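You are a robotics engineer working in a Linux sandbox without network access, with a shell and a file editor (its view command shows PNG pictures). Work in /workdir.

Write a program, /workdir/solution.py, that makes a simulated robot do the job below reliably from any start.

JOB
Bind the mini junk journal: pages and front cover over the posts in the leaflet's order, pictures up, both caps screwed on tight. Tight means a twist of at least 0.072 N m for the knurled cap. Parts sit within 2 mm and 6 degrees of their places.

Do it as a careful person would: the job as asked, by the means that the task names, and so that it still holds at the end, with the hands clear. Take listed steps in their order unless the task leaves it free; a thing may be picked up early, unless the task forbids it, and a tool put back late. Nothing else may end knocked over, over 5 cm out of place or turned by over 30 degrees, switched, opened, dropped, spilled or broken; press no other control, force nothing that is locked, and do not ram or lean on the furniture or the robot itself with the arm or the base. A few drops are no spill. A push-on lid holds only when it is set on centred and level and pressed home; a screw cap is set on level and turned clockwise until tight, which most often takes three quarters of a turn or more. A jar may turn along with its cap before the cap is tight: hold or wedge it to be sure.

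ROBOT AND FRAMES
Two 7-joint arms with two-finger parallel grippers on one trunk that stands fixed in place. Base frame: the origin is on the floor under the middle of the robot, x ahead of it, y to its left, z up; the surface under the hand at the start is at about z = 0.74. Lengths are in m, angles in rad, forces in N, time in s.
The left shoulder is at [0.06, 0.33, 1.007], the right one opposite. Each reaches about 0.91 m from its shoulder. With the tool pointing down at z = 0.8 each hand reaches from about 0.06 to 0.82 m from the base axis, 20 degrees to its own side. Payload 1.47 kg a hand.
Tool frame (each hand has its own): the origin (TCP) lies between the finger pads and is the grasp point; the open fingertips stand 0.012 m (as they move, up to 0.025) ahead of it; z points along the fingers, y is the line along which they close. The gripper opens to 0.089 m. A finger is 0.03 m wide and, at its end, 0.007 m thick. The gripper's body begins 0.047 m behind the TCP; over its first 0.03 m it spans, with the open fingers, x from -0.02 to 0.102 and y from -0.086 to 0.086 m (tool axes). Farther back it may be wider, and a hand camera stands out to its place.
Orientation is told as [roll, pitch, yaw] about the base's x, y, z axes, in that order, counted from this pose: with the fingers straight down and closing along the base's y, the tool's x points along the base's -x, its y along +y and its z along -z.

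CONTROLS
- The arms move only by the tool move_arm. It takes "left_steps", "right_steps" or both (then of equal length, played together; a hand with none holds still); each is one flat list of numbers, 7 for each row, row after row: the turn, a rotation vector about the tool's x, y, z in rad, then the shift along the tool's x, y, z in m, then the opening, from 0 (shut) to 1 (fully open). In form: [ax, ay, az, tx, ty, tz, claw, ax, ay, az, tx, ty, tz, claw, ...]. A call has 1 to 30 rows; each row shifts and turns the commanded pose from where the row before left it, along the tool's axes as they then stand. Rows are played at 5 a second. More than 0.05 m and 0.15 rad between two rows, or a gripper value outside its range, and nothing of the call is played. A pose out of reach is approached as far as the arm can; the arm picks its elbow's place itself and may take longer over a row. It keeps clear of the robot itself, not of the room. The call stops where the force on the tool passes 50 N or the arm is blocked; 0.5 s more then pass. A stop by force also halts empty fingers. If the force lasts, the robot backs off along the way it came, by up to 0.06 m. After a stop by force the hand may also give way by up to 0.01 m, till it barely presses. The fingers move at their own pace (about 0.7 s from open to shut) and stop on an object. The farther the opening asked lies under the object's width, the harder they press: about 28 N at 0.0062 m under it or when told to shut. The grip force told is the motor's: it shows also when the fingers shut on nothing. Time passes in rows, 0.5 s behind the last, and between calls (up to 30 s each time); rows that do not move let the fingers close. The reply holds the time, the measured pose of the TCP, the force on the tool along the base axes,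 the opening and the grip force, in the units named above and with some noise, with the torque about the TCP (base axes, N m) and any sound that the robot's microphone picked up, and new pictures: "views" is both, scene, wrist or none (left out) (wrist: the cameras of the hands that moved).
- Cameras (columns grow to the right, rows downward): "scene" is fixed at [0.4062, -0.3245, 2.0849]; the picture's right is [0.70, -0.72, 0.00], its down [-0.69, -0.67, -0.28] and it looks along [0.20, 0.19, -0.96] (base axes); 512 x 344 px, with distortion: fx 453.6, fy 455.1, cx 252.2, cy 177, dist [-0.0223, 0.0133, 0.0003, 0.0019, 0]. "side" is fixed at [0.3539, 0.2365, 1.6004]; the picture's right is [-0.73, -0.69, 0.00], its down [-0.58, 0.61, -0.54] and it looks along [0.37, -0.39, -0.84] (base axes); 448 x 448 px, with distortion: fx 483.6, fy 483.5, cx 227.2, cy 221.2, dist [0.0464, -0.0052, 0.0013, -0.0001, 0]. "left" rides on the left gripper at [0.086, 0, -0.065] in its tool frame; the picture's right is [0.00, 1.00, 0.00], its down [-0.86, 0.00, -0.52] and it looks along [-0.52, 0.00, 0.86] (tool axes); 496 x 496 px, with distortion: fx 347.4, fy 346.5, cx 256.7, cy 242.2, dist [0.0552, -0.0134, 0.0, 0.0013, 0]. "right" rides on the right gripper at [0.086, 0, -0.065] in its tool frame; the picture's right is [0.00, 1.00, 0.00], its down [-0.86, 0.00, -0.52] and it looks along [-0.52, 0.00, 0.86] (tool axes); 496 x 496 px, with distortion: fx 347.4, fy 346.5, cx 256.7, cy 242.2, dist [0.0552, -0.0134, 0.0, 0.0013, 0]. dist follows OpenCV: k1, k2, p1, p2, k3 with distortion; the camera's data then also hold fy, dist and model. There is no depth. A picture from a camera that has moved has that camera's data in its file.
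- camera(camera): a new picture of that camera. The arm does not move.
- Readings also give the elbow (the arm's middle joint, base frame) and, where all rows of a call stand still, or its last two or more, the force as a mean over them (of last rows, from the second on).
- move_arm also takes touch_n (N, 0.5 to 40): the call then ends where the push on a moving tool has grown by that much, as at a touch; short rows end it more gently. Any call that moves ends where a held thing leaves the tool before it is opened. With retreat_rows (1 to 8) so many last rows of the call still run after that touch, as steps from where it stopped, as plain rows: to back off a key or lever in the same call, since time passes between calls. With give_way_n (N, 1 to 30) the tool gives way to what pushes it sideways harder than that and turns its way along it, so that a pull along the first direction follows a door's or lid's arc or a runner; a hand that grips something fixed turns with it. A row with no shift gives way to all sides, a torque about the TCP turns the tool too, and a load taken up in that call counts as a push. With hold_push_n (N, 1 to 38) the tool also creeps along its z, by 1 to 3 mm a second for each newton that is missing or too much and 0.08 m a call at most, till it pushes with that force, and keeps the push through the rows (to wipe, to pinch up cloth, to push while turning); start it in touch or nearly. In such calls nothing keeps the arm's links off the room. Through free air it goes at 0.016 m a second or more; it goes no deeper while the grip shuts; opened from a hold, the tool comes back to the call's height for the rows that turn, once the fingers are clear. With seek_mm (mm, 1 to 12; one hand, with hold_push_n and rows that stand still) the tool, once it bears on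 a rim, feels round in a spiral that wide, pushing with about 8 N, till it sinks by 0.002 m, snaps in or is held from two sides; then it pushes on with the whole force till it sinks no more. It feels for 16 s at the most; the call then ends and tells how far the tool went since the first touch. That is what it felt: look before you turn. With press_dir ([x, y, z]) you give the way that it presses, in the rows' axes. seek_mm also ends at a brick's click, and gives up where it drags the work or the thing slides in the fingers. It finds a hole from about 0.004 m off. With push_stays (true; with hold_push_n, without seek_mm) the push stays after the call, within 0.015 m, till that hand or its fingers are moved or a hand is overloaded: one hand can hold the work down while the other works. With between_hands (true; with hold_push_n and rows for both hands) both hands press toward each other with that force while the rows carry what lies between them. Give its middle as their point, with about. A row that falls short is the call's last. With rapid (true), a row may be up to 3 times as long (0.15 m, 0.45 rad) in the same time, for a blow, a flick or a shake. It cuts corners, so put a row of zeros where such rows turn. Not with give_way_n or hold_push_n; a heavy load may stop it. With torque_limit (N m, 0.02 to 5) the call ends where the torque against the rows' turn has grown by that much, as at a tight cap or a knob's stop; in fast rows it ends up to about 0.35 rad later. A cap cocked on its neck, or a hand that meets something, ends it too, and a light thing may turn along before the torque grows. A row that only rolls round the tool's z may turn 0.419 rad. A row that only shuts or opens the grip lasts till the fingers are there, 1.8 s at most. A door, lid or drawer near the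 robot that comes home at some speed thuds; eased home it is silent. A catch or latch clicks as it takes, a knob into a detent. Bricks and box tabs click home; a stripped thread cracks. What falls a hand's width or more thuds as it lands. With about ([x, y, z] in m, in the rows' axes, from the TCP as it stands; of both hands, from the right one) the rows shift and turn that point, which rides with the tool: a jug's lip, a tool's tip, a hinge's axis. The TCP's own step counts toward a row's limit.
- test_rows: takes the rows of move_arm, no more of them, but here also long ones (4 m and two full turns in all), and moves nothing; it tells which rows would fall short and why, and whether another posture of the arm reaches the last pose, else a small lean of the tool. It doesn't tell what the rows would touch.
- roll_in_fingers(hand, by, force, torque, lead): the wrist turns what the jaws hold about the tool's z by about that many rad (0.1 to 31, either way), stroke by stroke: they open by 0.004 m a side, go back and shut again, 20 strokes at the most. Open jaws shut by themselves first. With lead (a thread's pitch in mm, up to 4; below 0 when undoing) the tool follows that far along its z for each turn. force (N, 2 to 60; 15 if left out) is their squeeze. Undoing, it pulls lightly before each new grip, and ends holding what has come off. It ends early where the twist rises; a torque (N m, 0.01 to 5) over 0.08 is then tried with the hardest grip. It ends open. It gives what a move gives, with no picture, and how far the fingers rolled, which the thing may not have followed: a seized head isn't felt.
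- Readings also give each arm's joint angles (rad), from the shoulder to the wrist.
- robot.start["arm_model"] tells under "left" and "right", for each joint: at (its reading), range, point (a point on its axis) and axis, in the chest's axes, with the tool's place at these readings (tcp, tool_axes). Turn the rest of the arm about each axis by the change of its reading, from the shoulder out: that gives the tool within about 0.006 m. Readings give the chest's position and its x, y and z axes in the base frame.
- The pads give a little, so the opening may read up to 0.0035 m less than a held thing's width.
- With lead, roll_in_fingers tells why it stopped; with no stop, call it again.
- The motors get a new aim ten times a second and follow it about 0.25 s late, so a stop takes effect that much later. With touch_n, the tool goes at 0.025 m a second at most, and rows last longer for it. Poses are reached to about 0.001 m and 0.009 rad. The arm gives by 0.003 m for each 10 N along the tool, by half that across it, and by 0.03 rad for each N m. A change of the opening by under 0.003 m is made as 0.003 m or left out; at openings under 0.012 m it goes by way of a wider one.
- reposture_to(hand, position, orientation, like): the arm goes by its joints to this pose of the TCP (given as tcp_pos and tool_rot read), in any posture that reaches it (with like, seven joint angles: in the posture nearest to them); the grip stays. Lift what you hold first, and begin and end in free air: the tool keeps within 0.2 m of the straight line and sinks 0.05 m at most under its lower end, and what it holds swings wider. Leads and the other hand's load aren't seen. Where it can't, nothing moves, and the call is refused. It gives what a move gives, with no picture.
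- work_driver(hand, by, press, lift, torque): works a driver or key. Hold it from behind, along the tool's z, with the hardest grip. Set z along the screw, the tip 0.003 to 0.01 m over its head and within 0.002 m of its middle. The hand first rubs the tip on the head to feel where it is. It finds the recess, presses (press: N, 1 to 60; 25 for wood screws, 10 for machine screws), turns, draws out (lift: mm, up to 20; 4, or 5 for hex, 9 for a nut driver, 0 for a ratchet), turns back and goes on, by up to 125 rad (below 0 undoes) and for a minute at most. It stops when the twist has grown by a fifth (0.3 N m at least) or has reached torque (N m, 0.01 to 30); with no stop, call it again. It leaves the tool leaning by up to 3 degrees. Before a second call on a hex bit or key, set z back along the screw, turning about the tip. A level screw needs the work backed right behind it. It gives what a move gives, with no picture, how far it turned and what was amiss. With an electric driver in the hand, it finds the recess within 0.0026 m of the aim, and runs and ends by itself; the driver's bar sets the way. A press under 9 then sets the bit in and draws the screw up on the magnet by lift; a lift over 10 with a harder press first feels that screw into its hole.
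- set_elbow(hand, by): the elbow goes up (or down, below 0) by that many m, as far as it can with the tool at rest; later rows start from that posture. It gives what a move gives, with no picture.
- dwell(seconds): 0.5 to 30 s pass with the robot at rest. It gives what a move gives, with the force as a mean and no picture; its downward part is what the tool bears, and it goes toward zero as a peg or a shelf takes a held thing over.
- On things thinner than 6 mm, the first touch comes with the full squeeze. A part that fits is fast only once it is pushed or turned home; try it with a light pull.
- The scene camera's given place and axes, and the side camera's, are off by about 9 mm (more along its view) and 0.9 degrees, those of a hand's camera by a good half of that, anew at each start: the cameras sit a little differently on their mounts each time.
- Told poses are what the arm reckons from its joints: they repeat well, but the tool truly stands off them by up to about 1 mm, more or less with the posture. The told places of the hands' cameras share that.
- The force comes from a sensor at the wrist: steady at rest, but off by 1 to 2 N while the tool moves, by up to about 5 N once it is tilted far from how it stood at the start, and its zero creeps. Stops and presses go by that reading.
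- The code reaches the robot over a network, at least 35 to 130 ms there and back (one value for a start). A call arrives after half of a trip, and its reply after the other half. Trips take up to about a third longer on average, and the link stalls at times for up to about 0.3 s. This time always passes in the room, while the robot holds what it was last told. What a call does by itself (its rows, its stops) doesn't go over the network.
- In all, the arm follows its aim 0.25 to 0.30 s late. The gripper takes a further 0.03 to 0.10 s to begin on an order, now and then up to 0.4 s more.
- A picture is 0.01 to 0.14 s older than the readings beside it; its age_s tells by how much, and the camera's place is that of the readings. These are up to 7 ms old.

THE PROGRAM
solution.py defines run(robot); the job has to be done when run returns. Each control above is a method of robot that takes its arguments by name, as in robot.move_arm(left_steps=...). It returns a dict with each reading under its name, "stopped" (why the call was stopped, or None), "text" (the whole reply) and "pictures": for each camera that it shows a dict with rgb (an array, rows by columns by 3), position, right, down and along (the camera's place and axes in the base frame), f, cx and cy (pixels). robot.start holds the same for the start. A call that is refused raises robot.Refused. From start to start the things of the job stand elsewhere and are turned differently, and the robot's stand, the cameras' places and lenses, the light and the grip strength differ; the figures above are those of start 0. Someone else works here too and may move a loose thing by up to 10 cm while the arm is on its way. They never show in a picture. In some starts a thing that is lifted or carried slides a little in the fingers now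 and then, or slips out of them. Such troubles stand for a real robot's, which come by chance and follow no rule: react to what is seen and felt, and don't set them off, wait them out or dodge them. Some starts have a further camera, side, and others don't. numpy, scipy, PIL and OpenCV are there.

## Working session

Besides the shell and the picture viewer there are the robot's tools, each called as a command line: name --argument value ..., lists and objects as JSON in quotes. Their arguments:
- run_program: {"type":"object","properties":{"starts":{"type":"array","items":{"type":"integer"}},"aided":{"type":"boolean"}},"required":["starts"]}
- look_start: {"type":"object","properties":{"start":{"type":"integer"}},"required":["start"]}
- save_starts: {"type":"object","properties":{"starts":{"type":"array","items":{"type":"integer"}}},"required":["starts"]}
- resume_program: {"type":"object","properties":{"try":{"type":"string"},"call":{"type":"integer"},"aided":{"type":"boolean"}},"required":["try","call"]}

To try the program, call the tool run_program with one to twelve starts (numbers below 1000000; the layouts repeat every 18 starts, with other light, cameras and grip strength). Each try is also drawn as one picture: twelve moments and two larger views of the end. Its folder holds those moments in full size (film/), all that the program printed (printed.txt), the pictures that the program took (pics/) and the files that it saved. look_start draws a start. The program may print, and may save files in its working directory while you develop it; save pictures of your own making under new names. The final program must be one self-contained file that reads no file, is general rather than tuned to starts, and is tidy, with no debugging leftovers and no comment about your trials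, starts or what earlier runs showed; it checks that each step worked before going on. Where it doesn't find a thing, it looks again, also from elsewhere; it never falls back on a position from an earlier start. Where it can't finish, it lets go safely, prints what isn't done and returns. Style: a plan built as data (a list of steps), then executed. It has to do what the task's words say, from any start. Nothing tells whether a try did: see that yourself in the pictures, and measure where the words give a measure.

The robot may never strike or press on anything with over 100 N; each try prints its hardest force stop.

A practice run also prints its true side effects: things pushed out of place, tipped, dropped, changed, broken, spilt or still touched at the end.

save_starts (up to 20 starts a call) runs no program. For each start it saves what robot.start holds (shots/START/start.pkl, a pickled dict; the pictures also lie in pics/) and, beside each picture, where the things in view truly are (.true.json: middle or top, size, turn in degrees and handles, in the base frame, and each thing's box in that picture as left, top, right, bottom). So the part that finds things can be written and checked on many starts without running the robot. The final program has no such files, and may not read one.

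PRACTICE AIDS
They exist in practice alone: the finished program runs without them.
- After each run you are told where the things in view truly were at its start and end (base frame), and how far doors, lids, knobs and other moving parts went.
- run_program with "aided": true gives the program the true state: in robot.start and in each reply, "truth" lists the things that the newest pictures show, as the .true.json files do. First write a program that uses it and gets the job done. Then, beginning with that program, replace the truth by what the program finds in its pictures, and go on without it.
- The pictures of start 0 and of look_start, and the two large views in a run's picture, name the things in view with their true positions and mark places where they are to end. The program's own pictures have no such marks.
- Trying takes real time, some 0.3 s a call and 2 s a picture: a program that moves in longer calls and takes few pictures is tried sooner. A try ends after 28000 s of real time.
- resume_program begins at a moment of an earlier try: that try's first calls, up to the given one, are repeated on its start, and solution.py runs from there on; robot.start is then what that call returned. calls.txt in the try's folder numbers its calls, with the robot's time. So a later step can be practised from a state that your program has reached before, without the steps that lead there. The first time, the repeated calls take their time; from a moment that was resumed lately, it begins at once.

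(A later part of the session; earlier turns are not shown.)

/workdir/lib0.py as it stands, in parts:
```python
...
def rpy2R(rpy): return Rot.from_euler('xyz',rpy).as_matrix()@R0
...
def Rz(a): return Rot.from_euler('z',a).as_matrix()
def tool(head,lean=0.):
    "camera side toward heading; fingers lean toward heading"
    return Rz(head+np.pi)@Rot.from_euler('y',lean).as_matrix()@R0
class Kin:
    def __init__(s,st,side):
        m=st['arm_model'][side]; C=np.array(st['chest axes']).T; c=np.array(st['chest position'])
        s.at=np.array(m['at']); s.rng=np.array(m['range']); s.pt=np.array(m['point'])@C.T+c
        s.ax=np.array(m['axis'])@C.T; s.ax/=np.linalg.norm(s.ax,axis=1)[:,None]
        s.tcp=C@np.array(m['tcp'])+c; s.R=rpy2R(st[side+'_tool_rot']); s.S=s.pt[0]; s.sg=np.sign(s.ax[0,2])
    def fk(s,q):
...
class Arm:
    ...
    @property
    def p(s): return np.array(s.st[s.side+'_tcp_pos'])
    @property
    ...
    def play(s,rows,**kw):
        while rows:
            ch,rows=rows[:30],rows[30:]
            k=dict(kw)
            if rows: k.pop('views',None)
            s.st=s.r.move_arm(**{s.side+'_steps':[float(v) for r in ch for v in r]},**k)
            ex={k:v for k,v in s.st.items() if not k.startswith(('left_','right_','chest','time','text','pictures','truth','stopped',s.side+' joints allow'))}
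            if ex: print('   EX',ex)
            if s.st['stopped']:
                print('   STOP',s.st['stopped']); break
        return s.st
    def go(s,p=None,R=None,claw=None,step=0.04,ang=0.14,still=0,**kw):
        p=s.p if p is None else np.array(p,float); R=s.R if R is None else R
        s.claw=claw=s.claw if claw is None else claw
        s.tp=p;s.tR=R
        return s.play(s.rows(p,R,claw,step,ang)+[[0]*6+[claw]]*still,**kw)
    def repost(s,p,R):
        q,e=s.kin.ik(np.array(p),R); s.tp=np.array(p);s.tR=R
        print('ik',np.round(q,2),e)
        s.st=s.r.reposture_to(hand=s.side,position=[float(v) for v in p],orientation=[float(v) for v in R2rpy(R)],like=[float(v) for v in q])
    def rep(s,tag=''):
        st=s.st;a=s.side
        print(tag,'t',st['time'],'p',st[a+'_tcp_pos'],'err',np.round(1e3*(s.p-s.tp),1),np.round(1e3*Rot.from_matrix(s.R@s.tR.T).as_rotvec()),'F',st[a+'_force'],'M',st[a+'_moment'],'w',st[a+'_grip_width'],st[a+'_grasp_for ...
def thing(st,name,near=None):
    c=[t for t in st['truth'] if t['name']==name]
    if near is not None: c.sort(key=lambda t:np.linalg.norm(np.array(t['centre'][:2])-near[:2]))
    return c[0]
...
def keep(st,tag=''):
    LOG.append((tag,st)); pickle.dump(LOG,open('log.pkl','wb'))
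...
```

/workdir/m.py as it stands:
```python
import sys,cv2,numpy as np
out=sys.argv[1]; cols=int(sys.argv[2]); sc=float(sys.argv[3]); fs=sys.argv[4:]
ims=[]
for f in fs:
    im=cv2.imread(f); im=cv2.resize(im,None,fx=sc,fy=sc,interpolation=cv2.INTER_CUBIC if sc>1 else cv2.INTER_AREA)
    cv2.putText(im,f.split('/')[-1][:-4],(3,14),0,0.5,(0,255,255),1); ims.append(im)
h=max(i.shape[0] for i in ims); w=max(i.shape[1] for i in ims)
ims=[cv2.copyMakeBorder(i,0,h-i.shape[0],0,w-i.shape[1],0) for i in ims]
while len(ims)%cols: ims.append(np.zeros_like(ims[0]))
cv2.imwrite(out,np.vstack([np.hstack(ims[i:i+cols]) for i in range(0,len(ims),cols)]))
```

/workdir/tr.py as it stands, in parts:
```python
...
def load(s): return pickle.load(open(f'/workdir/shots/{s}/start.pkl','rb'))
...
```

View /workdir/v/a.png

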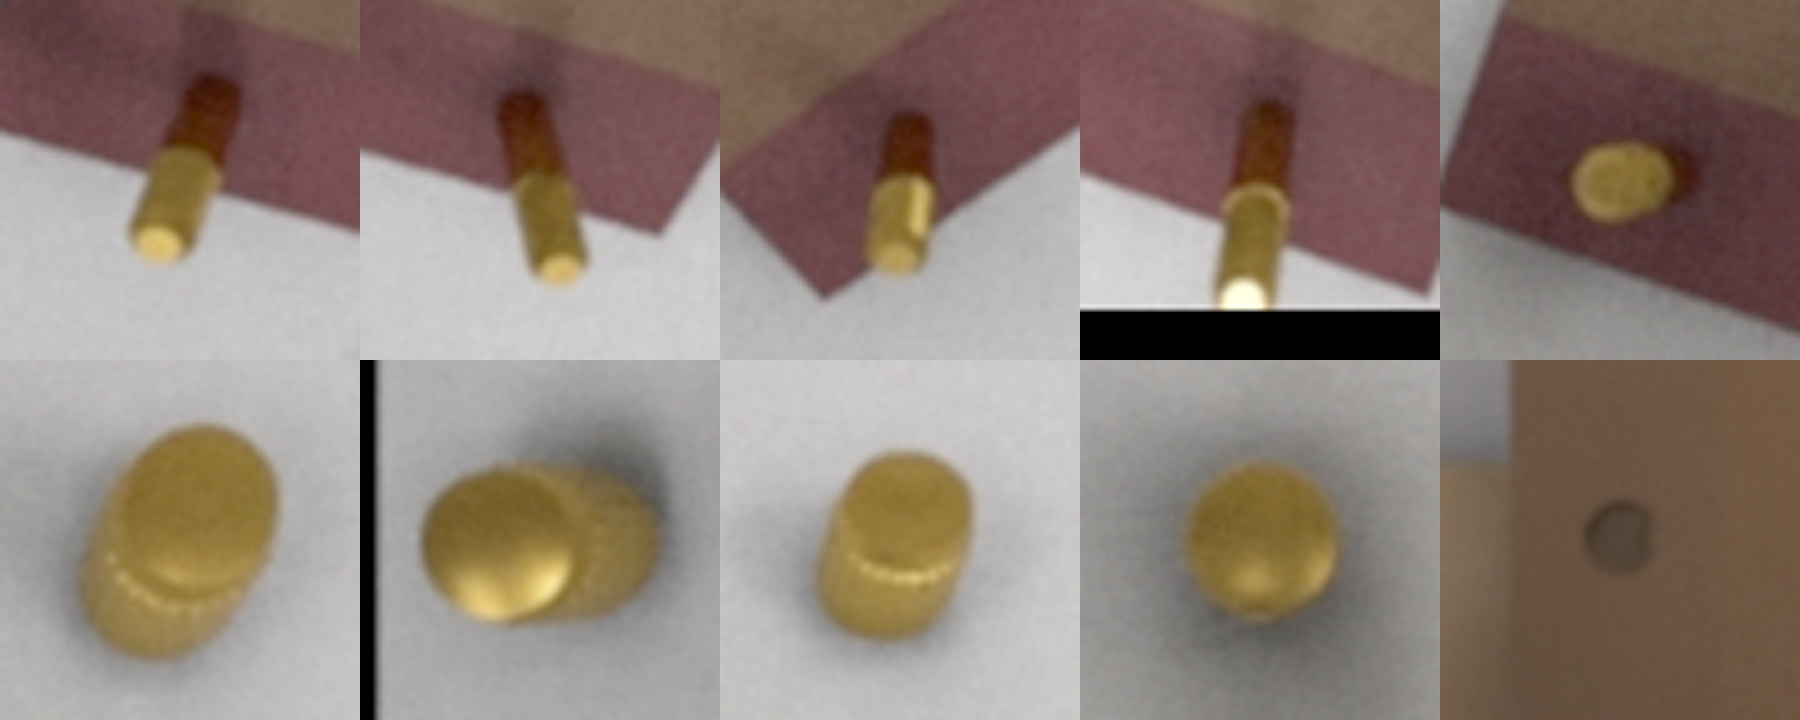

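```bash
cd /workdir; cat > fit0.py <<'E'
from lib0 import *
from scipy.optimize import least_squares
from scipy.ndimage import map_coordinates, gaussian_filter1d
def T(R,p):
    M=np.eye(4);M[:3,:3]=R;M[:3,3]=p;return M
def se3(x): return T(Rot.from_rotvec(x[3:]).as_matrix(),x[:3])
def camT(pic):
    R=np.array([pic['right'],pic['down'],pic['along']]).T; u,_,v=np.linalg.svd(R); return T(u@v,pic['position'])
def proj(pic,C,P):
    X=(P-C[:3,3])@C[:3,:3]; x=X[:,0]/X[:,2];y=X[:,1]/X[:,2]; r=x*x+y*y; k1,k2,p1,p2,k3=pic['dist']
    g=1+k1*r+k2*r*r+k3*r**3
    return np.c_[pic['f']*(x*g+2*p1*x*y+p2*(r+2*x*x))+pic['cx'],pic['fy']*(y*g+p1*(r+2*y*y)+2*p2*x*y)+pic['cy']]
def edges(img,uv,n,R):
    s=np.arange(-R-2,R+2.01,0.5); t=np.c_[-n[:,1],n[:,0]]
    pr=0
    for k in (-1,0,1):
        g=uv[:,None]+s[None,:,None]*n[:,None]+k*t[:,None]
        pr=pr+cv2.remap(img,g[...,0].astype('f4'),g[...,1].astype('f4'),cv2.INTER_CUBIC)/3
    d=np.linalg.norm(gaussian_filter1d(pr,1.5,axis=1,order=1),axis=2)
    i=4+np.argmax(d[:,4:-4],1); r=np.arange(len(uv)); a,b,c=d[r,i-1],d[r,i],d[r,i+1]
    off=s[i]+0.25*(a-c)/np.minimum(a-2*b+c,-1e-6)
    return uv+off[:,None]*n,(b>=a)&(b>=c)&(b>1.2)
E
cat > t1.py <<'E'
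from fit0 import *
L=pickle.load(open('runs/004_start0/log.pkl','rb'))
for tag,st in L[:3]+L[-2:]:
    h=list(st['pictures'])[0];pic=st['pictures'][h]
    X=np.linalg.inv(T(rpy2R(st[h+'_tool_rot']),st[h+'_tcp_pos']))@camT(pic);print(h,X[:3].round(4).tolist())
objs={'back':(0.683,-0.174,-20,.743),'purple':(0.745,-0.309,-97,.76),'blue':(0.733,-0.403,-97,.76),'green':(0.722,-0.498,-97,.76)}
names=list(objs)
# params: cam6, per object x,y,yaw ; zback, zpage, backW, backL, pageW,pageL, holeX, holeY, holeR, band
x0=np.r_[np.zeros(6),np.concatenate([[o[0],o[1],np.radians(o[2])] for o in objs.values()]),.743,.76,.056,.096,.054,.094,-.019,.03,.003,-.012]
x0[9]+=.0035;x0[12]+=.0035;x0[15]+=.0035
def model(x,k,eye):
    cx,cy,a=x[6+3*k:9+3*k]; zb,zp,bw,bl,pw,pl,hx,hy,hr,band=x[18:]
    w,l,z,th=(bw,bl,zb,.003) if k==0 else (pw,pl,zp,.002)
    M=Rz(a); e=M.T@(eye-[cx,cy,0]); P=[];N=[]
    u=np.linspace(-.45,.45,14)
    for nx,ny in((1,0),(-1,0),(0,1),(0,-1)):
        c=np.array([nx*w/2,ny*l/2,z]); d=np.array([ny*w,nx*l,0]); n=np.array([nx,ny,0.])
        if (e-c)@n>0:c[2]-=th
        P.append(c+u[:,None]*d);N.append(np.tile(n,(14,1)))
    if k:
        t=np.linspace(0,2*np.pi,12,endpoint=False); n=np.c_[np.cos(t),np.sin(t),0*t]
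        for s in(1,-1):P.append([hx,s*hy,z]+hr*n);N.append(n)
    else:
        P.append(np.c_[band+0*u,u*l,z+0*u]);N.append(np.tile([1.,0,0],(14,1)))
    return np.vstack(P)@M.T+[cx,cy,0],np.vstack(N)@M.T
V=[(st['pictures']['right'],names.index(tag.split()[0])) for tag,st in L if tag.split()[0] in names]
x=x0.copy()
for R in (22,16,10,6,4,2.5,2,2):
    obs=[]
    for pic,k in V:
        C=camT(pic)@se3(x[:6]);P,N=model(x,k,C[:3,3]);uv=proj(pic,C,P)
        t=proj(pic,C,P+1e-4*np.cross([0,0,1],N))-uv;t/=np.linalg.norm(t,axis=1)[:,None];n=np.c_[t[:,1],-t[:,0]]
        q,ok=edges(pic['rgb'].astype('f4'),uv,n,R)
        if R>5: ok[56:]=False
        obs.append((q,n,ok,C[:3,3]))
    def res(x,split=False):
        r=[(((proj(pic,camT(pic)@se3(x[:6]),model(x,k,o[3])[0])-o[0])*o[1]).sum(1))[o[2]] for (pic,k),o in zip(V,obs)]
        if split:return r
        return np.concatenate(r+[(x-x0)[:6]/.01,(x-x0)[18:]/(.0001 if R>5 else .003)])
    x=least_squares(res,x,loss='cauchy',f_scale=max(.4,R/8),x_scale=1e-3).x
    print(R,[round(float(np.median(np.abs(r))),2) for r in res(x,True)])
print((x[:6]*1e3).round(2),x[6:18].reshape(4,3).round(4),(x[18:]*1e3).round(2))
np.save('x004.npy',x)
E
python3 t1.py
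```

```text
right [[-0.0001, -0.8556, -0.5176, 0.0869], [1.0, -0.0001, -0.0001, 0.0005], [0.0, -0.5176, 0.8556, -0.0647]]
right [[-0.0004, -0.8559, -0.5172, 0.087], [1.0, -0.0002, -0.0004, 0.0007], [0.0002, -0.5172, 0.8559, -0.0648]]
right [[-0.0008, -0.8559, -0.5172, 0.0866], [1.0, -0.0011, 0.0002, 0.0006], [-0.0007, -0.5172, 0.8559, -0.065]]
left [[0.0002, -0.8566, -0.5159, 0.0858], [1.0, 0.0006, -0.0006, 0.0003], [0.0008, -0.5159, 0.8566, -0.0637]]
left [[0.0002, -0.856, -0.517, 0.0861], [1.0, 0.0002, -0.0, 0.0006], [0.0001, -0.517, 0.856, -0.0639]]
22 [0.08, 0.17, 0.24, 0.18, 0.17, 0.18, 0.23, 0.49, 0.31, 0.44, 0.52]
16 [0.09, 0.18, 0.19, 0.14, 0.16, 0.27, 0.14, 0.29, 0.21, 0.15, 0.54]
10 [0.08, 0.18, 0.18, 0.12, 0.17, 0.27, 0.1, 0.2, 0.16, 0.17, 0.5]
6 [0.09, 0.16, 0.18, 0.12, 0.18, 0.25, 0.09, 0.19, 0.13, 0.16, 0.51]
4 [0.15, 0.15, 0.16, 0.13, 0.13, 0.21, 0.1, 0.17, 0.14, 0.18, 0.16]
2.5 [0.14, 0.15, 0.15, 0.14, 0.12, 0.2, 0.1, 0.17, 0.12, 0.17, 0.16]
2 [0.15, 0.15, 0.15, 0.14, 0.13, 0.21, 0.1, 0.18, 0.11, 0.16, 0.13]
2 [0.16, 0.15, 0.14, 0.14, 0.13, 0.2, 0.1, 0.17, 0.12, 0.15, 0.12]
[ -2.     4.34   0.83  -6.03   0.16 -11.62] [[ 0.6831 -0.1742 -0.3275]
 [ 0.7486 -0.3097 -1.6752]
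 [ 0.7373 -0.4039 -1.6742]
 [ 0.7264 -0.4983 -1.6736]] [742.7  759.03  56.02  95.73  54.43  93.69 -18.97  30.04   2.7  -11.  ]
```

```bash
cd /workdir; cat > body.py <<'E'
def tip(w): return 0.0248-0.055+np.sqrt(0.055**2-((w-0.019)/2)**2)
def pose(xy,z,head,lean,w):
    "lowest finger corner at height z, over xy"
    R=tool(head,lean)
    low=R@np.array([-0.015 if lean>0.01 else 0,0,tip(w)])
    return np.array([xy[0],xy[1],z])-low,R
def run(robot):
    T=st=robot.start
    A=Arm(robot,'right',st)
    A.repost([0.55,-0.3,0.95],tool(0,0.3))
    h=-1.6742+np.pi/2-0.015
    p,R=pose((0.7373,-0.4039),0.755,h,0,0.054)
    A.go(p+[0,0,0.04],R,claw=0.072/0.0888,still=1); A.go(p+[0,0,0.0],R,step=0.01,still=1);A.go(p,R,views='wrist');A.rep('pre');keep(A.st,'pre')
    A.go(p,R,claw=0.050/0.0888,still=4,views='wrist');A.rep('grip');keep(A.st,'grip')
    A.go(p+[0,0,0.03],R,step=0.01,still=1,views='wrist');A.rep('lift');keep(A.st,'lift')
    hb=-0.3275+np.pi/2-0.015
    p,R=pose((0.6831,-0.1742),0.766,hb,0,0.054)
    side=R[:,1]
    A.go(p+[0,0,0.02],R,still=1);A.go(p+[0,0,0.004]-0.016*side,R,still=1,views='wrist');A.rep('look');keep(A.st,'look')
    A.go(p+[0,0,0.004]+0.016*side,R,still=1,views='wrist');A.rep('look');keep(A.st,'look')
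    A.go(p,R,still=1);A.go(p,R,still=1,views='wrist');A.rep('over');keep(A.st,'over')
    A.go(p-[0,0,0.007],R,step=0.001,touch_n=3,views='wrist');A.rep('in');keep(A.st,'in')
    A.go(p-[0,0,0.025],R,step=0.002,touch_n=3,views='wrist');A.rep('down');keep(A.st,'down')
    A.go(claw=0.066/0.0888,still=3,views='wrist');A.rep('open');keep(A.st,'open')
    A.go(A.p+[0,0,0.04],still=1,views='wrist');A.rep('up');keep(A.st,'up')
    # purple onto the table and up again
    h=-1.6752+np.pi/2-0.015
    p,R=pose((0.7486,-0.3097),0.755,h,0.4,0.054)
    A.go(p+[0,0,0.04],R,claw=0.072/0.0888,still=1); A.go(p,R,step=0.01,still=1);A.go(p,R);A.rep('pre')
    A.go(p,R,claw=0.050/0.0888,still=4,views='wrist');A.rep('grip');keep(A.st,'grip2')
    A.go(p+[0,0,0.03],R,step=0.01,still=1,views='wrist');A.rep('lift');keep(A.st,'lift2')
    p,R=pose((0.6,-0.3),0.75,0,0.4,0.054)
    A.go(p+[0,0,0.03],R);A.go(p,R);A.go(p-[0,0,0.02],R,step=0.002,touch_n=3);A.rep('table')
    A.go(claw=0.066/0.0888,still=3);A.go(A.p+[0,0,0.04],still=1,views='wrist');keep(A.st,'ontable')
    p,R=pose((0.6,-0.3),0.7403,0,0.,0.054)
    A.go(p+[0,0,0.03],R);A.go(p,R,step=0.005,still=1);A.go(p,R);A.rep('pre')
    A.go(p,R,claw=0.050/0.0888,still=4,views='wrist');A.rep('grip');keep(A.st,'grip3')
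    A.go(p+[0,0,0.03],R,step=0.01,still=1,views='wrist');A.rep('lift');keep(A.st,'lift3')
    print([(t['name'],t['centre'],t['yaw'],t['tilt']) for t in A.st['truth']])
E
cat lib0.py body.py > solution.py
```

```text
(no output)
```

run_program --starts '[0]' --aided true

```text
start 0: the program ran to its end; ended at 49 s after 30 calls; force stops 0; side effects: none; picture: runs/005_start0/film.png
truly, at the start (base frame, m): back cover middle [0.683, -0.174, 0.752], turned -20.0 degrees; blue journal page middle [0.733, -0.403, 0.759], turned -97.0 degrees; yellow journal page middle [0.747, -0.015, 0.759], turned -62.0 degrees; green journal page middle [0.722, -0.498, 0.759], turned -97.0 degrees; pink journal page middle [0.658, 0.152, 0.759], turned -62.0 degrees; purple journal page middle [0.745, -0.309, 0.759], turned -97.0 degrees; front cover middle [0.706, 0.07, 0.759], turned -62.0 degrees; knurled cap middle [0.861, 0.005, 0.747], turned -170.0 degrees; knurled cap middle [0.754, -0.213, 0.747], turned -10.0 degrees; drying board middle [0.737, -0.404, 0.749], turned -97.0 degrees; drying board middle [0.706, 0.07, 0.749], turned -62.0 degrees
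truly, at the end (base frame, m): back cover middle [0.683, -0.174, 0.752], turned -20.0 degrees; blue journal page middle [0.682, -0.178, 0.744], turned -19.0 degrees; yellow journal page middle [0.747, -0.015, 0.759], turned -62.0 degrees; green journal page middle [0.722, -0.498, 0.759], turned -97.0 degrees; pink journal page middle [0.658, 0.152, 0.759], turned -62.0 degrees; purple journal page middle [0.597, -0.297, 0.741], turned -90.0 degrees; front cover middle [0.706, 0.07, 0.759], turned -62.0 degrees; knurled cap middle [0.861, 0.005, 0.747], turned -170.0 degrees; knurled cap middle [0.754, -0.213, 0.747], turned -10.0 degrees; drying board middle [0.737, -0.404, 0.749], turned -97.0 degrees; drying board middle [0.706, 0.07, 0.749], turned -62.0 degrees
down t 23.2 p [0.6836, -0.1742, 0.7644] err [0.5 0.  1.5] [-1.  3.  0.] F [0.2, -0.3, 0.7] M [0.04, 0.02, 0.0] w 0.0544 19.3 q [ 0.09  0.84  0.22  1.41 -0.21  0.91 -0.87]
open t 24.8 p [0.6831, -0.1748, 0.7645] err [-0.5 -0.6  0.1] [ 5. -6. -0.] F [0.0, -0.2, 0.0] M [0.03, 0.01, -0.01] w 0.0664 0.0 q [ 0.08  0.84  0.22  1.43 -0.2   0.89 -0.87]
up t 26.0 p [0.6834, -0.1746, 0.8045] err [0.3 0.2 0. ] [ 2. -1. -0.] F [-0.1, -0.2, 0.1] M [0.02, -0.01, -0.01] w 0.0664 0.1 q [ 0.08  0.78  0.23  1.42 -0.19  0.97 -0.88]
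pre t 31.3 p [0.7537, -0.3104, 0.7818] err [-0.1 -0.1  0.7] [ 2. -0. -2.] F [-0.2, 0.8, 0.1] M [-0.09, -0.02, -0.07] w 0.0724 0.0 q [ 0.14  0.77 -0.11  1.64  0.02  0.34  0.18]
grip t 32.9 p [0.7534, -0.3105, 0.7806] err [-0.4 -0.2 -0.5] [ 2. -0.  7.] F [-0.2, 0.7, 0.0] M [-0.08, -0.02, -0.06] w 0.0544 18.5 q [ 0.13  0.77 -0.11  1.64  0.02  0.34  0.16]
lift t 34.5 p [0.7539, -0.3101, 0.8109] err [ 0.1  0.2 -0.2] [ 2.  1. -2.] F [-0.1, 0.6, 0.1] M [-0.07, 0.0, -0.06] w 0.0544 18.9 q [ 0.14  0.72 -0.12  1.64  0.02  0.4   0.18]
   STOP stopped in row 8 (right hand): the force on the tool changed by as much as was asked; the commanded pose now lies on the row's line, as far along as the tool got
table t 38.7 p [0.6055, -0.3, 0.7659] err [0.2 0.  9.8] [-0.  2.  2.] F [-0.3, 0.8, 0.4] M [-0.1, 0.01, -0.08] w 0.0544 18.6 q [ 0.12  0.45 -0.06  2.29 -0.01  0.01  0.08]
pre t 45.6 p [0.6003, -0.2998, 0.7622] err [ 0.3  0.2 -0. ] [-0. -7. -4.] F [0.3, -0.1, 0.1] M [0.01, 0.04, 0.0] w 0.0664 0.2 q [ 0.09  0.53 -0.03  1.96  0.03  0.65  0.04]
grip t 47.2 p [0.6002, -0.2998, 0.764] err [0.2 0.2 1.8] [ 3. -4. -4.] F [0.2, -0.4, 3.5] M [0.08, 0.04, 0.01] w 0.0504 0.6 q [ 0.08  0.53 -0.03  1.96  0.03  0.65  0.04]
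lift t 48.5 p [0.5989, -0.3006, 0.7907] err [-1.1 -0.6 -1.5] [-3.  3.  6.] F [0.3, -0.1, -0.1] M [0.01, 0.05, -0.01] w 0.0504 0.1 q [ 0.09  0.47 -0.03  1.95  0.02  0.72  0.04]
[('back cover', [0.683, -0.174, 0.752], -20.0, 0), ('blue journal page', [0.682, -0.178, 0.744], -19.0, 0), ('yellow journal page', [0.747, -0.015, 0.759], -62.0, 0), ('green journal page', [0.722, -0.498, 0.759], -97.0, 0), ('pink journal page', [0.658, 0.152, 0.759], -62.0, 0), ('purple journal page', [0.597, -0.297, 0.741], -90.0, 0), ('front cover', [0.706, 0.07, 0.759], -62.0, 0), ('knurled cap', [0.861, 0.005, 0.747], -170.0, 0), ('knurled cap', [0.754, -0.213, 0.747], -10.0, 0), ('drying board', [0.737, -0.404, 0.749], -97.0, 0), ('drying board', [0.706, 0.07, 0.749], -62.0, 0)]
```

```bash
cd /workdir; R=runs/005_start0; head -12 $R/printed.txt | cut -c1-150; P=$R/pics; python3 m.py v/a.png 5 0.78 $(ls $P/*right.png | tail -n +2)
```

```text
ik [ 0.07 -0.1   0.    2.3  -0.03  0.64  0.09] 6.108819480646048e-16
pre t 8.6 p [0.7365, -0.4034, 0.7773] err [-0.8  0.5  0.4] [ 0.  2. -4.] F [-0.1, 0.1, 0.1] M [-0.01, -0.02, -0.01] w 0.072 0.0 q [-0.07  0.96 -0.06  
grip t 10.2 p [0.7376, -0.4043, 0.7772] err [ 0.3 -0.4  0.3] [2. 2. 2.] F [0.6, -0.2, 2.6] M [0.02, 0.04, 0.0] w 0.0544 18.5 q [-0.08  0.97 -0.06  1.1
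lift t 11.5 p [0.7379, -0.4038, 0.8063] err [ 0.6  0.1 -0.6] [0. 2. 2.] F [0.0, -0.1, 0.2] M [0.02, 0.0, 0.0] w 0.0544 18.8 q [-0.07  0.93 -0.06  1.12
look t 15.4 p [0.6677, -0.1691, 0.7913] err [-0.3 -0.3 -0.6] [-2.  1.  5.] F [-0.1, -0.2, -0.1] M [0.02, -0.01, 0.0] w 0.0544 18.6 q [ 0.08  0.75  0.2
look t 16.4 p [0.6986, -0.1791, 0.7927] err [0.4 0.5 0.8] [ 4.  1. -2.] F [0.0, -0.2, 0.1] M [0.02, -0.01, 0.0] w 0.0544 18.7 q [ 0.08  0.85  0.22  1.
over t 18.3 p [0.6834, -0.1736, 0.7883] err [0.3 0.6 0.4] [-1.  8.  7.] F [-0.1, -0.2, 0.2] M [0.03, -0.02, 0.0] w 0.0544 18.5 q [ 0.08  0.81  0.22  1
in t 20.5 p [0.683, -0.174, 0.7813] err [-0.1  0.2  0.4] [-1.  3.  0.] F [0.2, 0.0, 0.4] M [0.03, 0.03, 0.01] w 0.0544 18.4 q [ 0.08  0.82  0.22  1.41
   STOP stopped in row 10 (right hand): the force on the tool changed by as much as was asked; the commanded pose now lies on the row's line, as far a
down t 23.2 p [0.6836, -0.1742, 0.7644] err [0.5 0.  1.5] [-1.  3.  0.] F [0.2, -0.3, 0.7] M [0.04, 0.02, 0.0] w 0.0544 19.3 q [ 0.09  0.84  0.22  1.4
open t 24.8 p [0.6831, -0.1748, 0.7645] err [-0.5 -0.6  0.1] [ 5. -6. -0.] F [0.0, -0.2, 0.0] M [0.03, 0.01, -0.01] w 0.0664 0.0 q [ 0.08  0.84  0.22 
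up t 26.0 p [0.6834, -0.1746, 0.8045] err [0.3 0.2 0. ] [ 2. -1. -0.] F [-0.1, -0.2, 0.1] M [0.02, -0.01, -0.01] w 0.0664 0.1 q [ 0.08  0.78  0.23  1.
```

View /workdir/v/a.png

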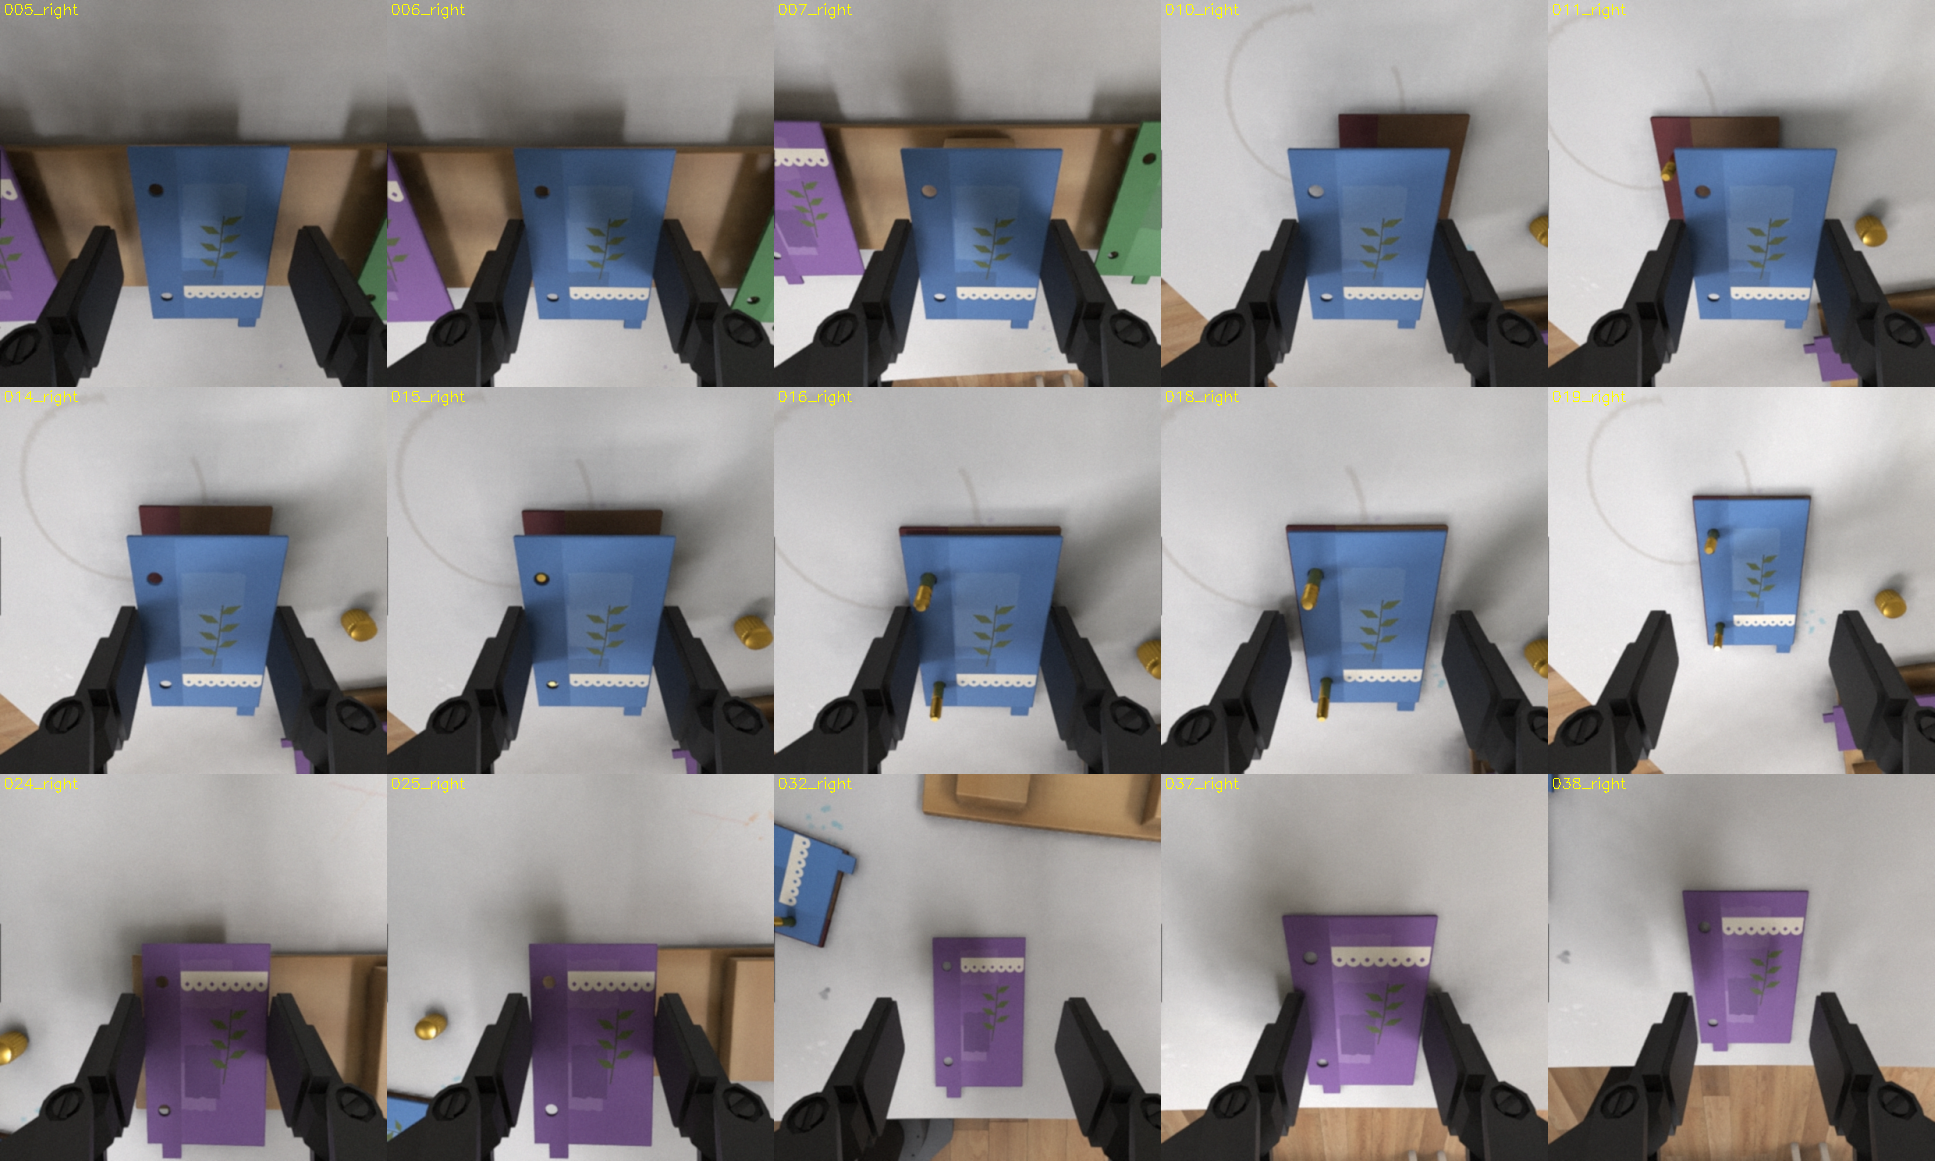

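```bash
cd /workdir; cat > t2.py <<'E'
from fit0 import *
L=pickle.load(open('runs/004_start0/log.pkl','rb'));x=np.load('x004.npy')
pic=L[11][1]['pictures']['right'];print(L[11][0]);C=camT(pic)@se3(x[:6])
im=pic['rgb'].astype(float);m=(im[...,2]<0.55*im[...,0]);m[:200]=0;m[265:]=0;m[:,:230]=0;m[:,295:]=0
v,u=np.nonzero(m);d=C[:3,:3]@[(u.mean()-pic['cx'])/pic['f'],(v.mean()-pic['cy'])/pic['fy'],1];print(C[:3,3]+d*(0.75-C[2,3])/d[2],np.sqrt(m.sum()/np.pi)*2/347.4*(C[2,3]-.75))
E
python3 t2.py
python3 - <<'E'
s=open('/workdir/body.py').read()
open('/workdir/common.py','w').write(s[:s.index('def run')])
E
cat > body.py <<'E'
def run(robot):
    T=st=robot.start
    A=Arm(robot,'right',st)
    p=np.array([0.66,-0.25,0.83]);R=tool(0.5,0)
    A.repost(p,R);A.rep('rp')
    rng=np.random.default_rng(0)
    for d,n in [((0,0,0),1),((0,0,0),3),((10,0,0),1),((0,0,0),1),((-10,0,0),1),((10,0,0),5),((-10,0,0),5),((1,0,0),1),((1,0,0),1),((-.5,0,0),1),((-.5,0,0),1),((0,.5,0),1),((0,.5,0),1),((0,-1,0),1),((0,0,-10),5),((0,0,-10),5),((0,0,20),1),((0,0,0),5),((0,30,0),1),((0,0,0),1),((0,-30,0),1),((0,0,0),1)]:
        d=np.array(d)*1e-3;p=p+d;A.tp=p
        A.play([[0,0,0]+list(R.T@d/n)+[1]]*n);print('servo',(d*1e3).round(1),n,np.round(1e3*(A.p-A.tp),1),np.round(1e3*Rot.from_matrix(A.R@A.tR.T).as_rotvec()))
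    # cap
    p,R=pose((0.7541,-0.2131),0.743,0,0,0.013)
    A.go(p+[0,0,0.04],R,claw=0.03/0.0888,still=1); A.go(p,R,step=0.01,still=1,views='wrist');A.rep('pre');keep(A.st,'pre')
    A.go(p,R,claw=0.008/0.0888,still=3,views='wrist');A.rep('grip');keep(A.st,'grip')
    A.go(p+[0,0,0.04],R,step=0.01,still=1,views='wrist');A.rep('lift');keep(A.st,'lift')
    a=-0.3275-0.005;post=np.array([0.6831,-0.1742])+(Rz(a)@[-.019,-.03,0])[:2]
    p,R=pose(post,0.743+0.024+0.002,1.5,0,0.013)
    A.go(p+[0,0,0.01],R,still=1);A.go(p,R,step=0.002,views='wrist');A.rep('over');keep(A.st,'over')
    A.go(p-[0,0,0.015],R,step=0.001,touch_n=3,views='wrist');A.rep('on');keep(A.st,'on')
    for i in range(3):
        A.st=robot.roll_in_fingers(hand='right',by=6.0,force=15,torque=0.1,lead=0.7);A.rep('roll');print({k:v for k,v in A.st.items() if not k.startswith(('left_','right_','chest','time','text','pictures','truth'))})
        A.go(views='wrist');keep(A.st,'rolled');print([(t['name'],t['centre'],t['yaw'],t['tilt']) for t in A.st['truth'] if t['name'][:4] in('back','knur')])
    A.go(claw=0.4,still=2);A.go(A.p+[0,0,0.04],still=1,views='wrist')
    # back cover by its edges
    b=thing(A.st,'back cover');h=np.radians(b['yaw']+90)
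    p,R=pose(b['centre'][:2],0.740,h,0,0.056)
    A.go(p+[0,0,0.05],R,claw=0.066/0.0888,still=1); A.go(p,R,step=0.005,still=1,views='wrist');A.rep('pre')
    A.go(p,R,claw=0.052/0.0888,still=3,views='wrist');A.rep('grip')
    A.go(p+[0,0,0.01],R,step=0.005,views='wrist');A.rep('lift')
    p,R=pose((0.6,-0.2),0.740,0,0,0.056)
    A.go(p+[0,0,0.01],R);A.go(p-[0,0,0.005],R,step=0.002,touch_n=3);A.rep('down');A.go(claw=0.07/0.0888,still=2);A.go(A.p+[0,0,0.05],views='wrist')
E
cat lib0.py common.py body.py > solution.py
```

```text
cap
[ 0.75362862 -0.21300658  0.75      ] 0.012922270095747751
```

run_program --starts '[0]' --aided true

```text
start 0: the program ran to its end; ended at 135 s after 46 calls; force stops 0; side effects: none; picture: runs/006_start0/film.png
truly, at the start (base frame, m): back cover middle [0.683, -0.174, 0.752], turned -20.0 degrees; blue journal page middle [0.733, -0.403, 0.759], turned -97.0 degrees; yellow journal page middle [0.747, -0.015, 0.759], turned -62.0 degrees; green journal page middle [0.722, -0.498, 0.759], turned -97.0 degrees; pink journal page middle [0.658, 0.152, 0.759], turned -62.0 degrees; purple journal page middle [0.745, -0.309, 0.759], turned -97.0 degrees; front cover middle [0.706, 0.07, 0.759], turned -62.0 degrees; knurled cap middle [0.861, 0.005, 0.747], turned -170.0 degrees; knurled cap middle [0.754, -0.213, 0.747], turned -10.0 degrees; drying board middle [0.737, -0.404, 0.749], turned -97.0 degrees; drying board middle [0.706, 0.07, 0.749], turned -62.0 degrees
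truly, at the end (base frame, m): back cover middle [0.601, -0.2, 0.752], turned -90.0 degrees; blue journal page middle [0.733, -0.403, 0.759], turned -97.0 degrees; yellow journal page middle [0.747, -0.015, 0.759], turned -62.0 degrees; green journal page middle [0.722, -0.498, 0.759], turned -97.0 degrees; pink journal page middle [0.658, 0.152, 0.759], turned -62.0 degrees; purple journal page middle [0.745, -0.309, 0.759], turned -97.0 degrees; front cover middle [0.706, 0.07, 0.759], turned -62.0 degrees; knurled cap middle [0.861, 0.005, 0.747], turned -170.0 degrees; knurled cap middle [0.571, -0.181, 0.765], turned 13.0 degrees; drying board middle [0.737, -0.404, 0.749], turned -97.0 degrees; drying board middle [0.706, 0.07, 0.749], turned -62.0 degrees
 [ 0.5 -0.1 -0.2] [0. 2. 5.] F [0.1, 0.0, -0.2] M [0.0, 0.01, 0.01] w 0.0128 15.2 q [ 0.05  0.69  0.21  1.6  -0.17  0.88 -1.18]
   STOP stopped in row 9 (right hand): the force on the tool changed by as much as was asked; the commanded pose now lies on the row's line, as far along as the tool got
on t 39.3 p [0.6559, -0.1963, 0.7872] err [0.6 0.1 8.5] [0. 2. 3.] F [0.3, 0.1, 0.5] M [0.0, 0.0, -0.01] w 0.0128 15.9 q [ 0.05  0.7   0.21  1.6  -0.18  0.86 -1.18]
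roll t 57.3 p [0.6563, -0.1958, 0.787] err [1.  0.6 8.3] [   -0.     6. -2860.] F [0.3, -0.1, 0.0] M [0.02, 0.04, 0.0] w 0.02 0.1 q [ 0.46  0.71 -0.3   1.6   0.26  0.87  1.42]
{'stopped': None, 'fingers rolled': 6.004, 'strokes': 3}
[('back cover', [0.621, -0.194, 0.752], 118.0, 0), ('knurled cap', [0.861, 0.005, 0.747], -170.0, 0), ('knurled cap', [0.657, -0.197, 0.765], 92.0, 0)]
roll t 85.4 p [0.6549, -0.1973, 0.7871] err [-1.4 -1.5  0.1] [  1.  -4. 279.] F [0.3, 0.2, -0.1] M [-0.04, 0.05, 0.0] w 0.02 0.0 q [ 0.4   0.69 -0.22  1.61  0.19  0.86  1.18]
{'stopped': None, 'fingers rolled': 6.004, 'strokes': 4}
[('back cover', [0.664, -0.232, 0.752], -133.0, 0), ('knurled cap', [0.861, 0.005, 0.747], -170.0, 0), ('knurled cap', [0.656, -0.198, 0.765], 109.0, 0)]
roll t 113.0 p [0.6544, -0.1969, 0.7874] err [-0.5  0.4  0.3] [  5.  -2. 278.] F [0.1, 0.0, -0.2] M [-0.01, 0.02, -0.01] w 0.02 0.2 q [ 0.33  0.68 -0.14  1.62  0.13  0.85  0.94]
{'stopped': None, 'fingers rolled': 6.004, 'strokes': 4}
[('back cover', [0.661, -0.162, 0.752], 23.0, 0), ('knurled cap', [0.861, 0.005, 0.747], -170.0, 0), ('knurled cap', [0.655, -0.197, 0.765], 126.0, 0)]
pre t 124.8 p [0.6606, -0.1627, 0.7605] err [-0.4 -0.7 -1.1] [ 2. -4.  1.] F [-0.1, 0.2, -0.1] M [-0.02, -0.01, -0.01] w 0.0664 0.0 q [-0.    0.81  0.35  1.53 -0.33  0.86 -1.51]
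grip t 126.2 p [0.6613, -0.1619, 0.7621] err [0.3 0.1 0.5] [ 2.  3. -2.] F [-0.1, 0.1, -0.3] M [-0.01, -0.04, -0.01] w 0.056 17.8 q [ 0.    0.81  0.35  1.52 -0.33  0.87 -1.51]
lift t 127.1 p [0.6613, -0.1624, 0.7716] err [ 0.3 -0.4  0. ] [ 2.  3. -2.] F [0.1, 0.1, -0.5] M [-0.02, 0.02, -0.01] w 0.056 18.8 q [-0.    0.79  0.35  1.52 -0.32  0.89 -1.51]
   STOP stopped in row 7 (right hand): the force on the tool changed by as much as was asked; the commanded pose now lies on the row's line, as far along as the tool got
down t 132.7 p [0.6005, -0.2001, 0.7616] err [ 0.5 -0.1  5. ] [-4. -0.  2.] F [0.1, 0.1, -0.3] M [-0.01, -0.02, -0.01] w 0.056 18.3 q [ 0.26  0.57 -0.02  1.88  0.01  0.69  0.23]
```

```bash
cd /workdir; R=runs/006_start0; head -29 $R/printed.txt | cut -c1-130; P=$R/pics; python3 m.py v/a.png 5 0.78 $(ls $P/*right.png | tail -n +2 | head -10)
```

```text
ik [ 0.13  0.6   0.    1.61 -0.    0.93 -0.37] 5.092442483388735e-16
rp t 3.2 p [0.66, -0.2503, 0.8293] err [ 0.  -0.3 -0.7] [ 1.  3. -0.] F [-0.1, 0.2, 0.0] M [-0.03, -0.01, 0.0] w 0.0888 0.0 q [ 0.
servo [0. 0. 0.] 1 [ 0.2 -0.3  0. ] [0. 0. 1.]
servo [0. 0. 0.] 3 [ 0.2 -0.2  0. ] [0. 0. 1.]
servo [10.  0.  0.] 1 [-0.1 -0.4  0. ] [1. 3. 1.]
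servo [0. 0. 0.] 1 [-0.1 -0.3  0.2] [0. 0. 1.]
servo [-10.   0.   0.] 1 [ 0.3 -0.2  0.1] [0. 0. 1.]
servo [10.  0.  0.] 5 [-0.1 -0.2 -0.2] [1. 3. 1.]
servo [-10.   0.   0.] 5 [ 0.2 -0.3 -0.3] [0. 0. 1.]
servo [1. 0. 0.] 1 [ 0.   0.4 -0.3] [0. 0. 1.]
servo [1. 0. 0.] 1 [-0.2 -0.4 -0.5] [0. 0. 1.]
servo [-0.5  0.   0. ] 1 [ 0.3 -0.4 -0.5] [0. 0. 1.]
servo [-0.5  0.   0. ] 1 [ 0.8 -0.4 -0.5] [0. 0. 1.]
servo [0.  0.5 0. ] 1 [-0.1 -0.2 -0.3] [0. 0. 1.]
servo [0.  0.5 0. ] 1 [-0.1 -0.7 -0.2] [0. 0. 1.]
servo [ 0. -1.  0.] 1 [-0.1  0.2 -0.3] [0. 0. 1.]
servo [  0.   0. -10.] 5 [ 0.2  0.1 -0.7] [1. 3. 1.]
servo [  0.   0. -10.] 5 [-0.2 -0.2 -0.1] [1. 3. 1.]
servo [ 0.  0. 20.] 1 [-0.6 -0.3 -0.7] [-1.  2.  1.]
servo [0. 0. 0.] 5 [ 0.3 -0.1  0. ] [0. 0. 1.]
servo [ 0. 30.  0.] 1 [ 0.5 -1.1  0.3] [0. 0. 1.]
servo [0. 0. 0.] 1 [-0.2 -0.3  0.1] [0. 0. 1.]
servo [  0. -30.   0.] 1 [-0.2 -0.8  0.1] [0. 0. 1.]
servo [0. 0. 0.] 1 [-0.2  0.2  0.2] [0. 0. 1.]
pre t 29.1 p [0.7536, -0.2136, 0.7682] err [-0.5 -0.5  0.5] [-2.  3. -2.] F [0.1, -0.4, 0.0] M [0.06, 0.02, 0.0] w 0.0304 0.0 q [ 
grip t 30.5 p [0.755, -0.213, 0.7682] err [0.9 0.1 0.5] [-5. -2.  0.] F [-0.2, -0.4, 2.2] M [0.0, 0.0, 0.0] w 0.0128 16.0 q [ 0.21
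lift t 32.1 p [0.7538, -0.2131, 0.807] err [-0.3  0.  -0.7] [ 3.  2. -1.] F [0.0, -0.1, 0.0] M [0.02, 0.0, 0.0] w 0.0128 15.6 q [ 
over t 36.8 p [0.6558, -0.1965, 0.7935] err [ 0.5 -0.1 -0.2] [0. 2. 5.] F [0.1, 0.0, -0.2] M [0.0, 0.01, 0.01] w 0.0128 15.2 q [ 0
   STOP stopped in row 9 (right hand): the force on the tool changed by as much as was asked; the commanded pose now lies on the r
```

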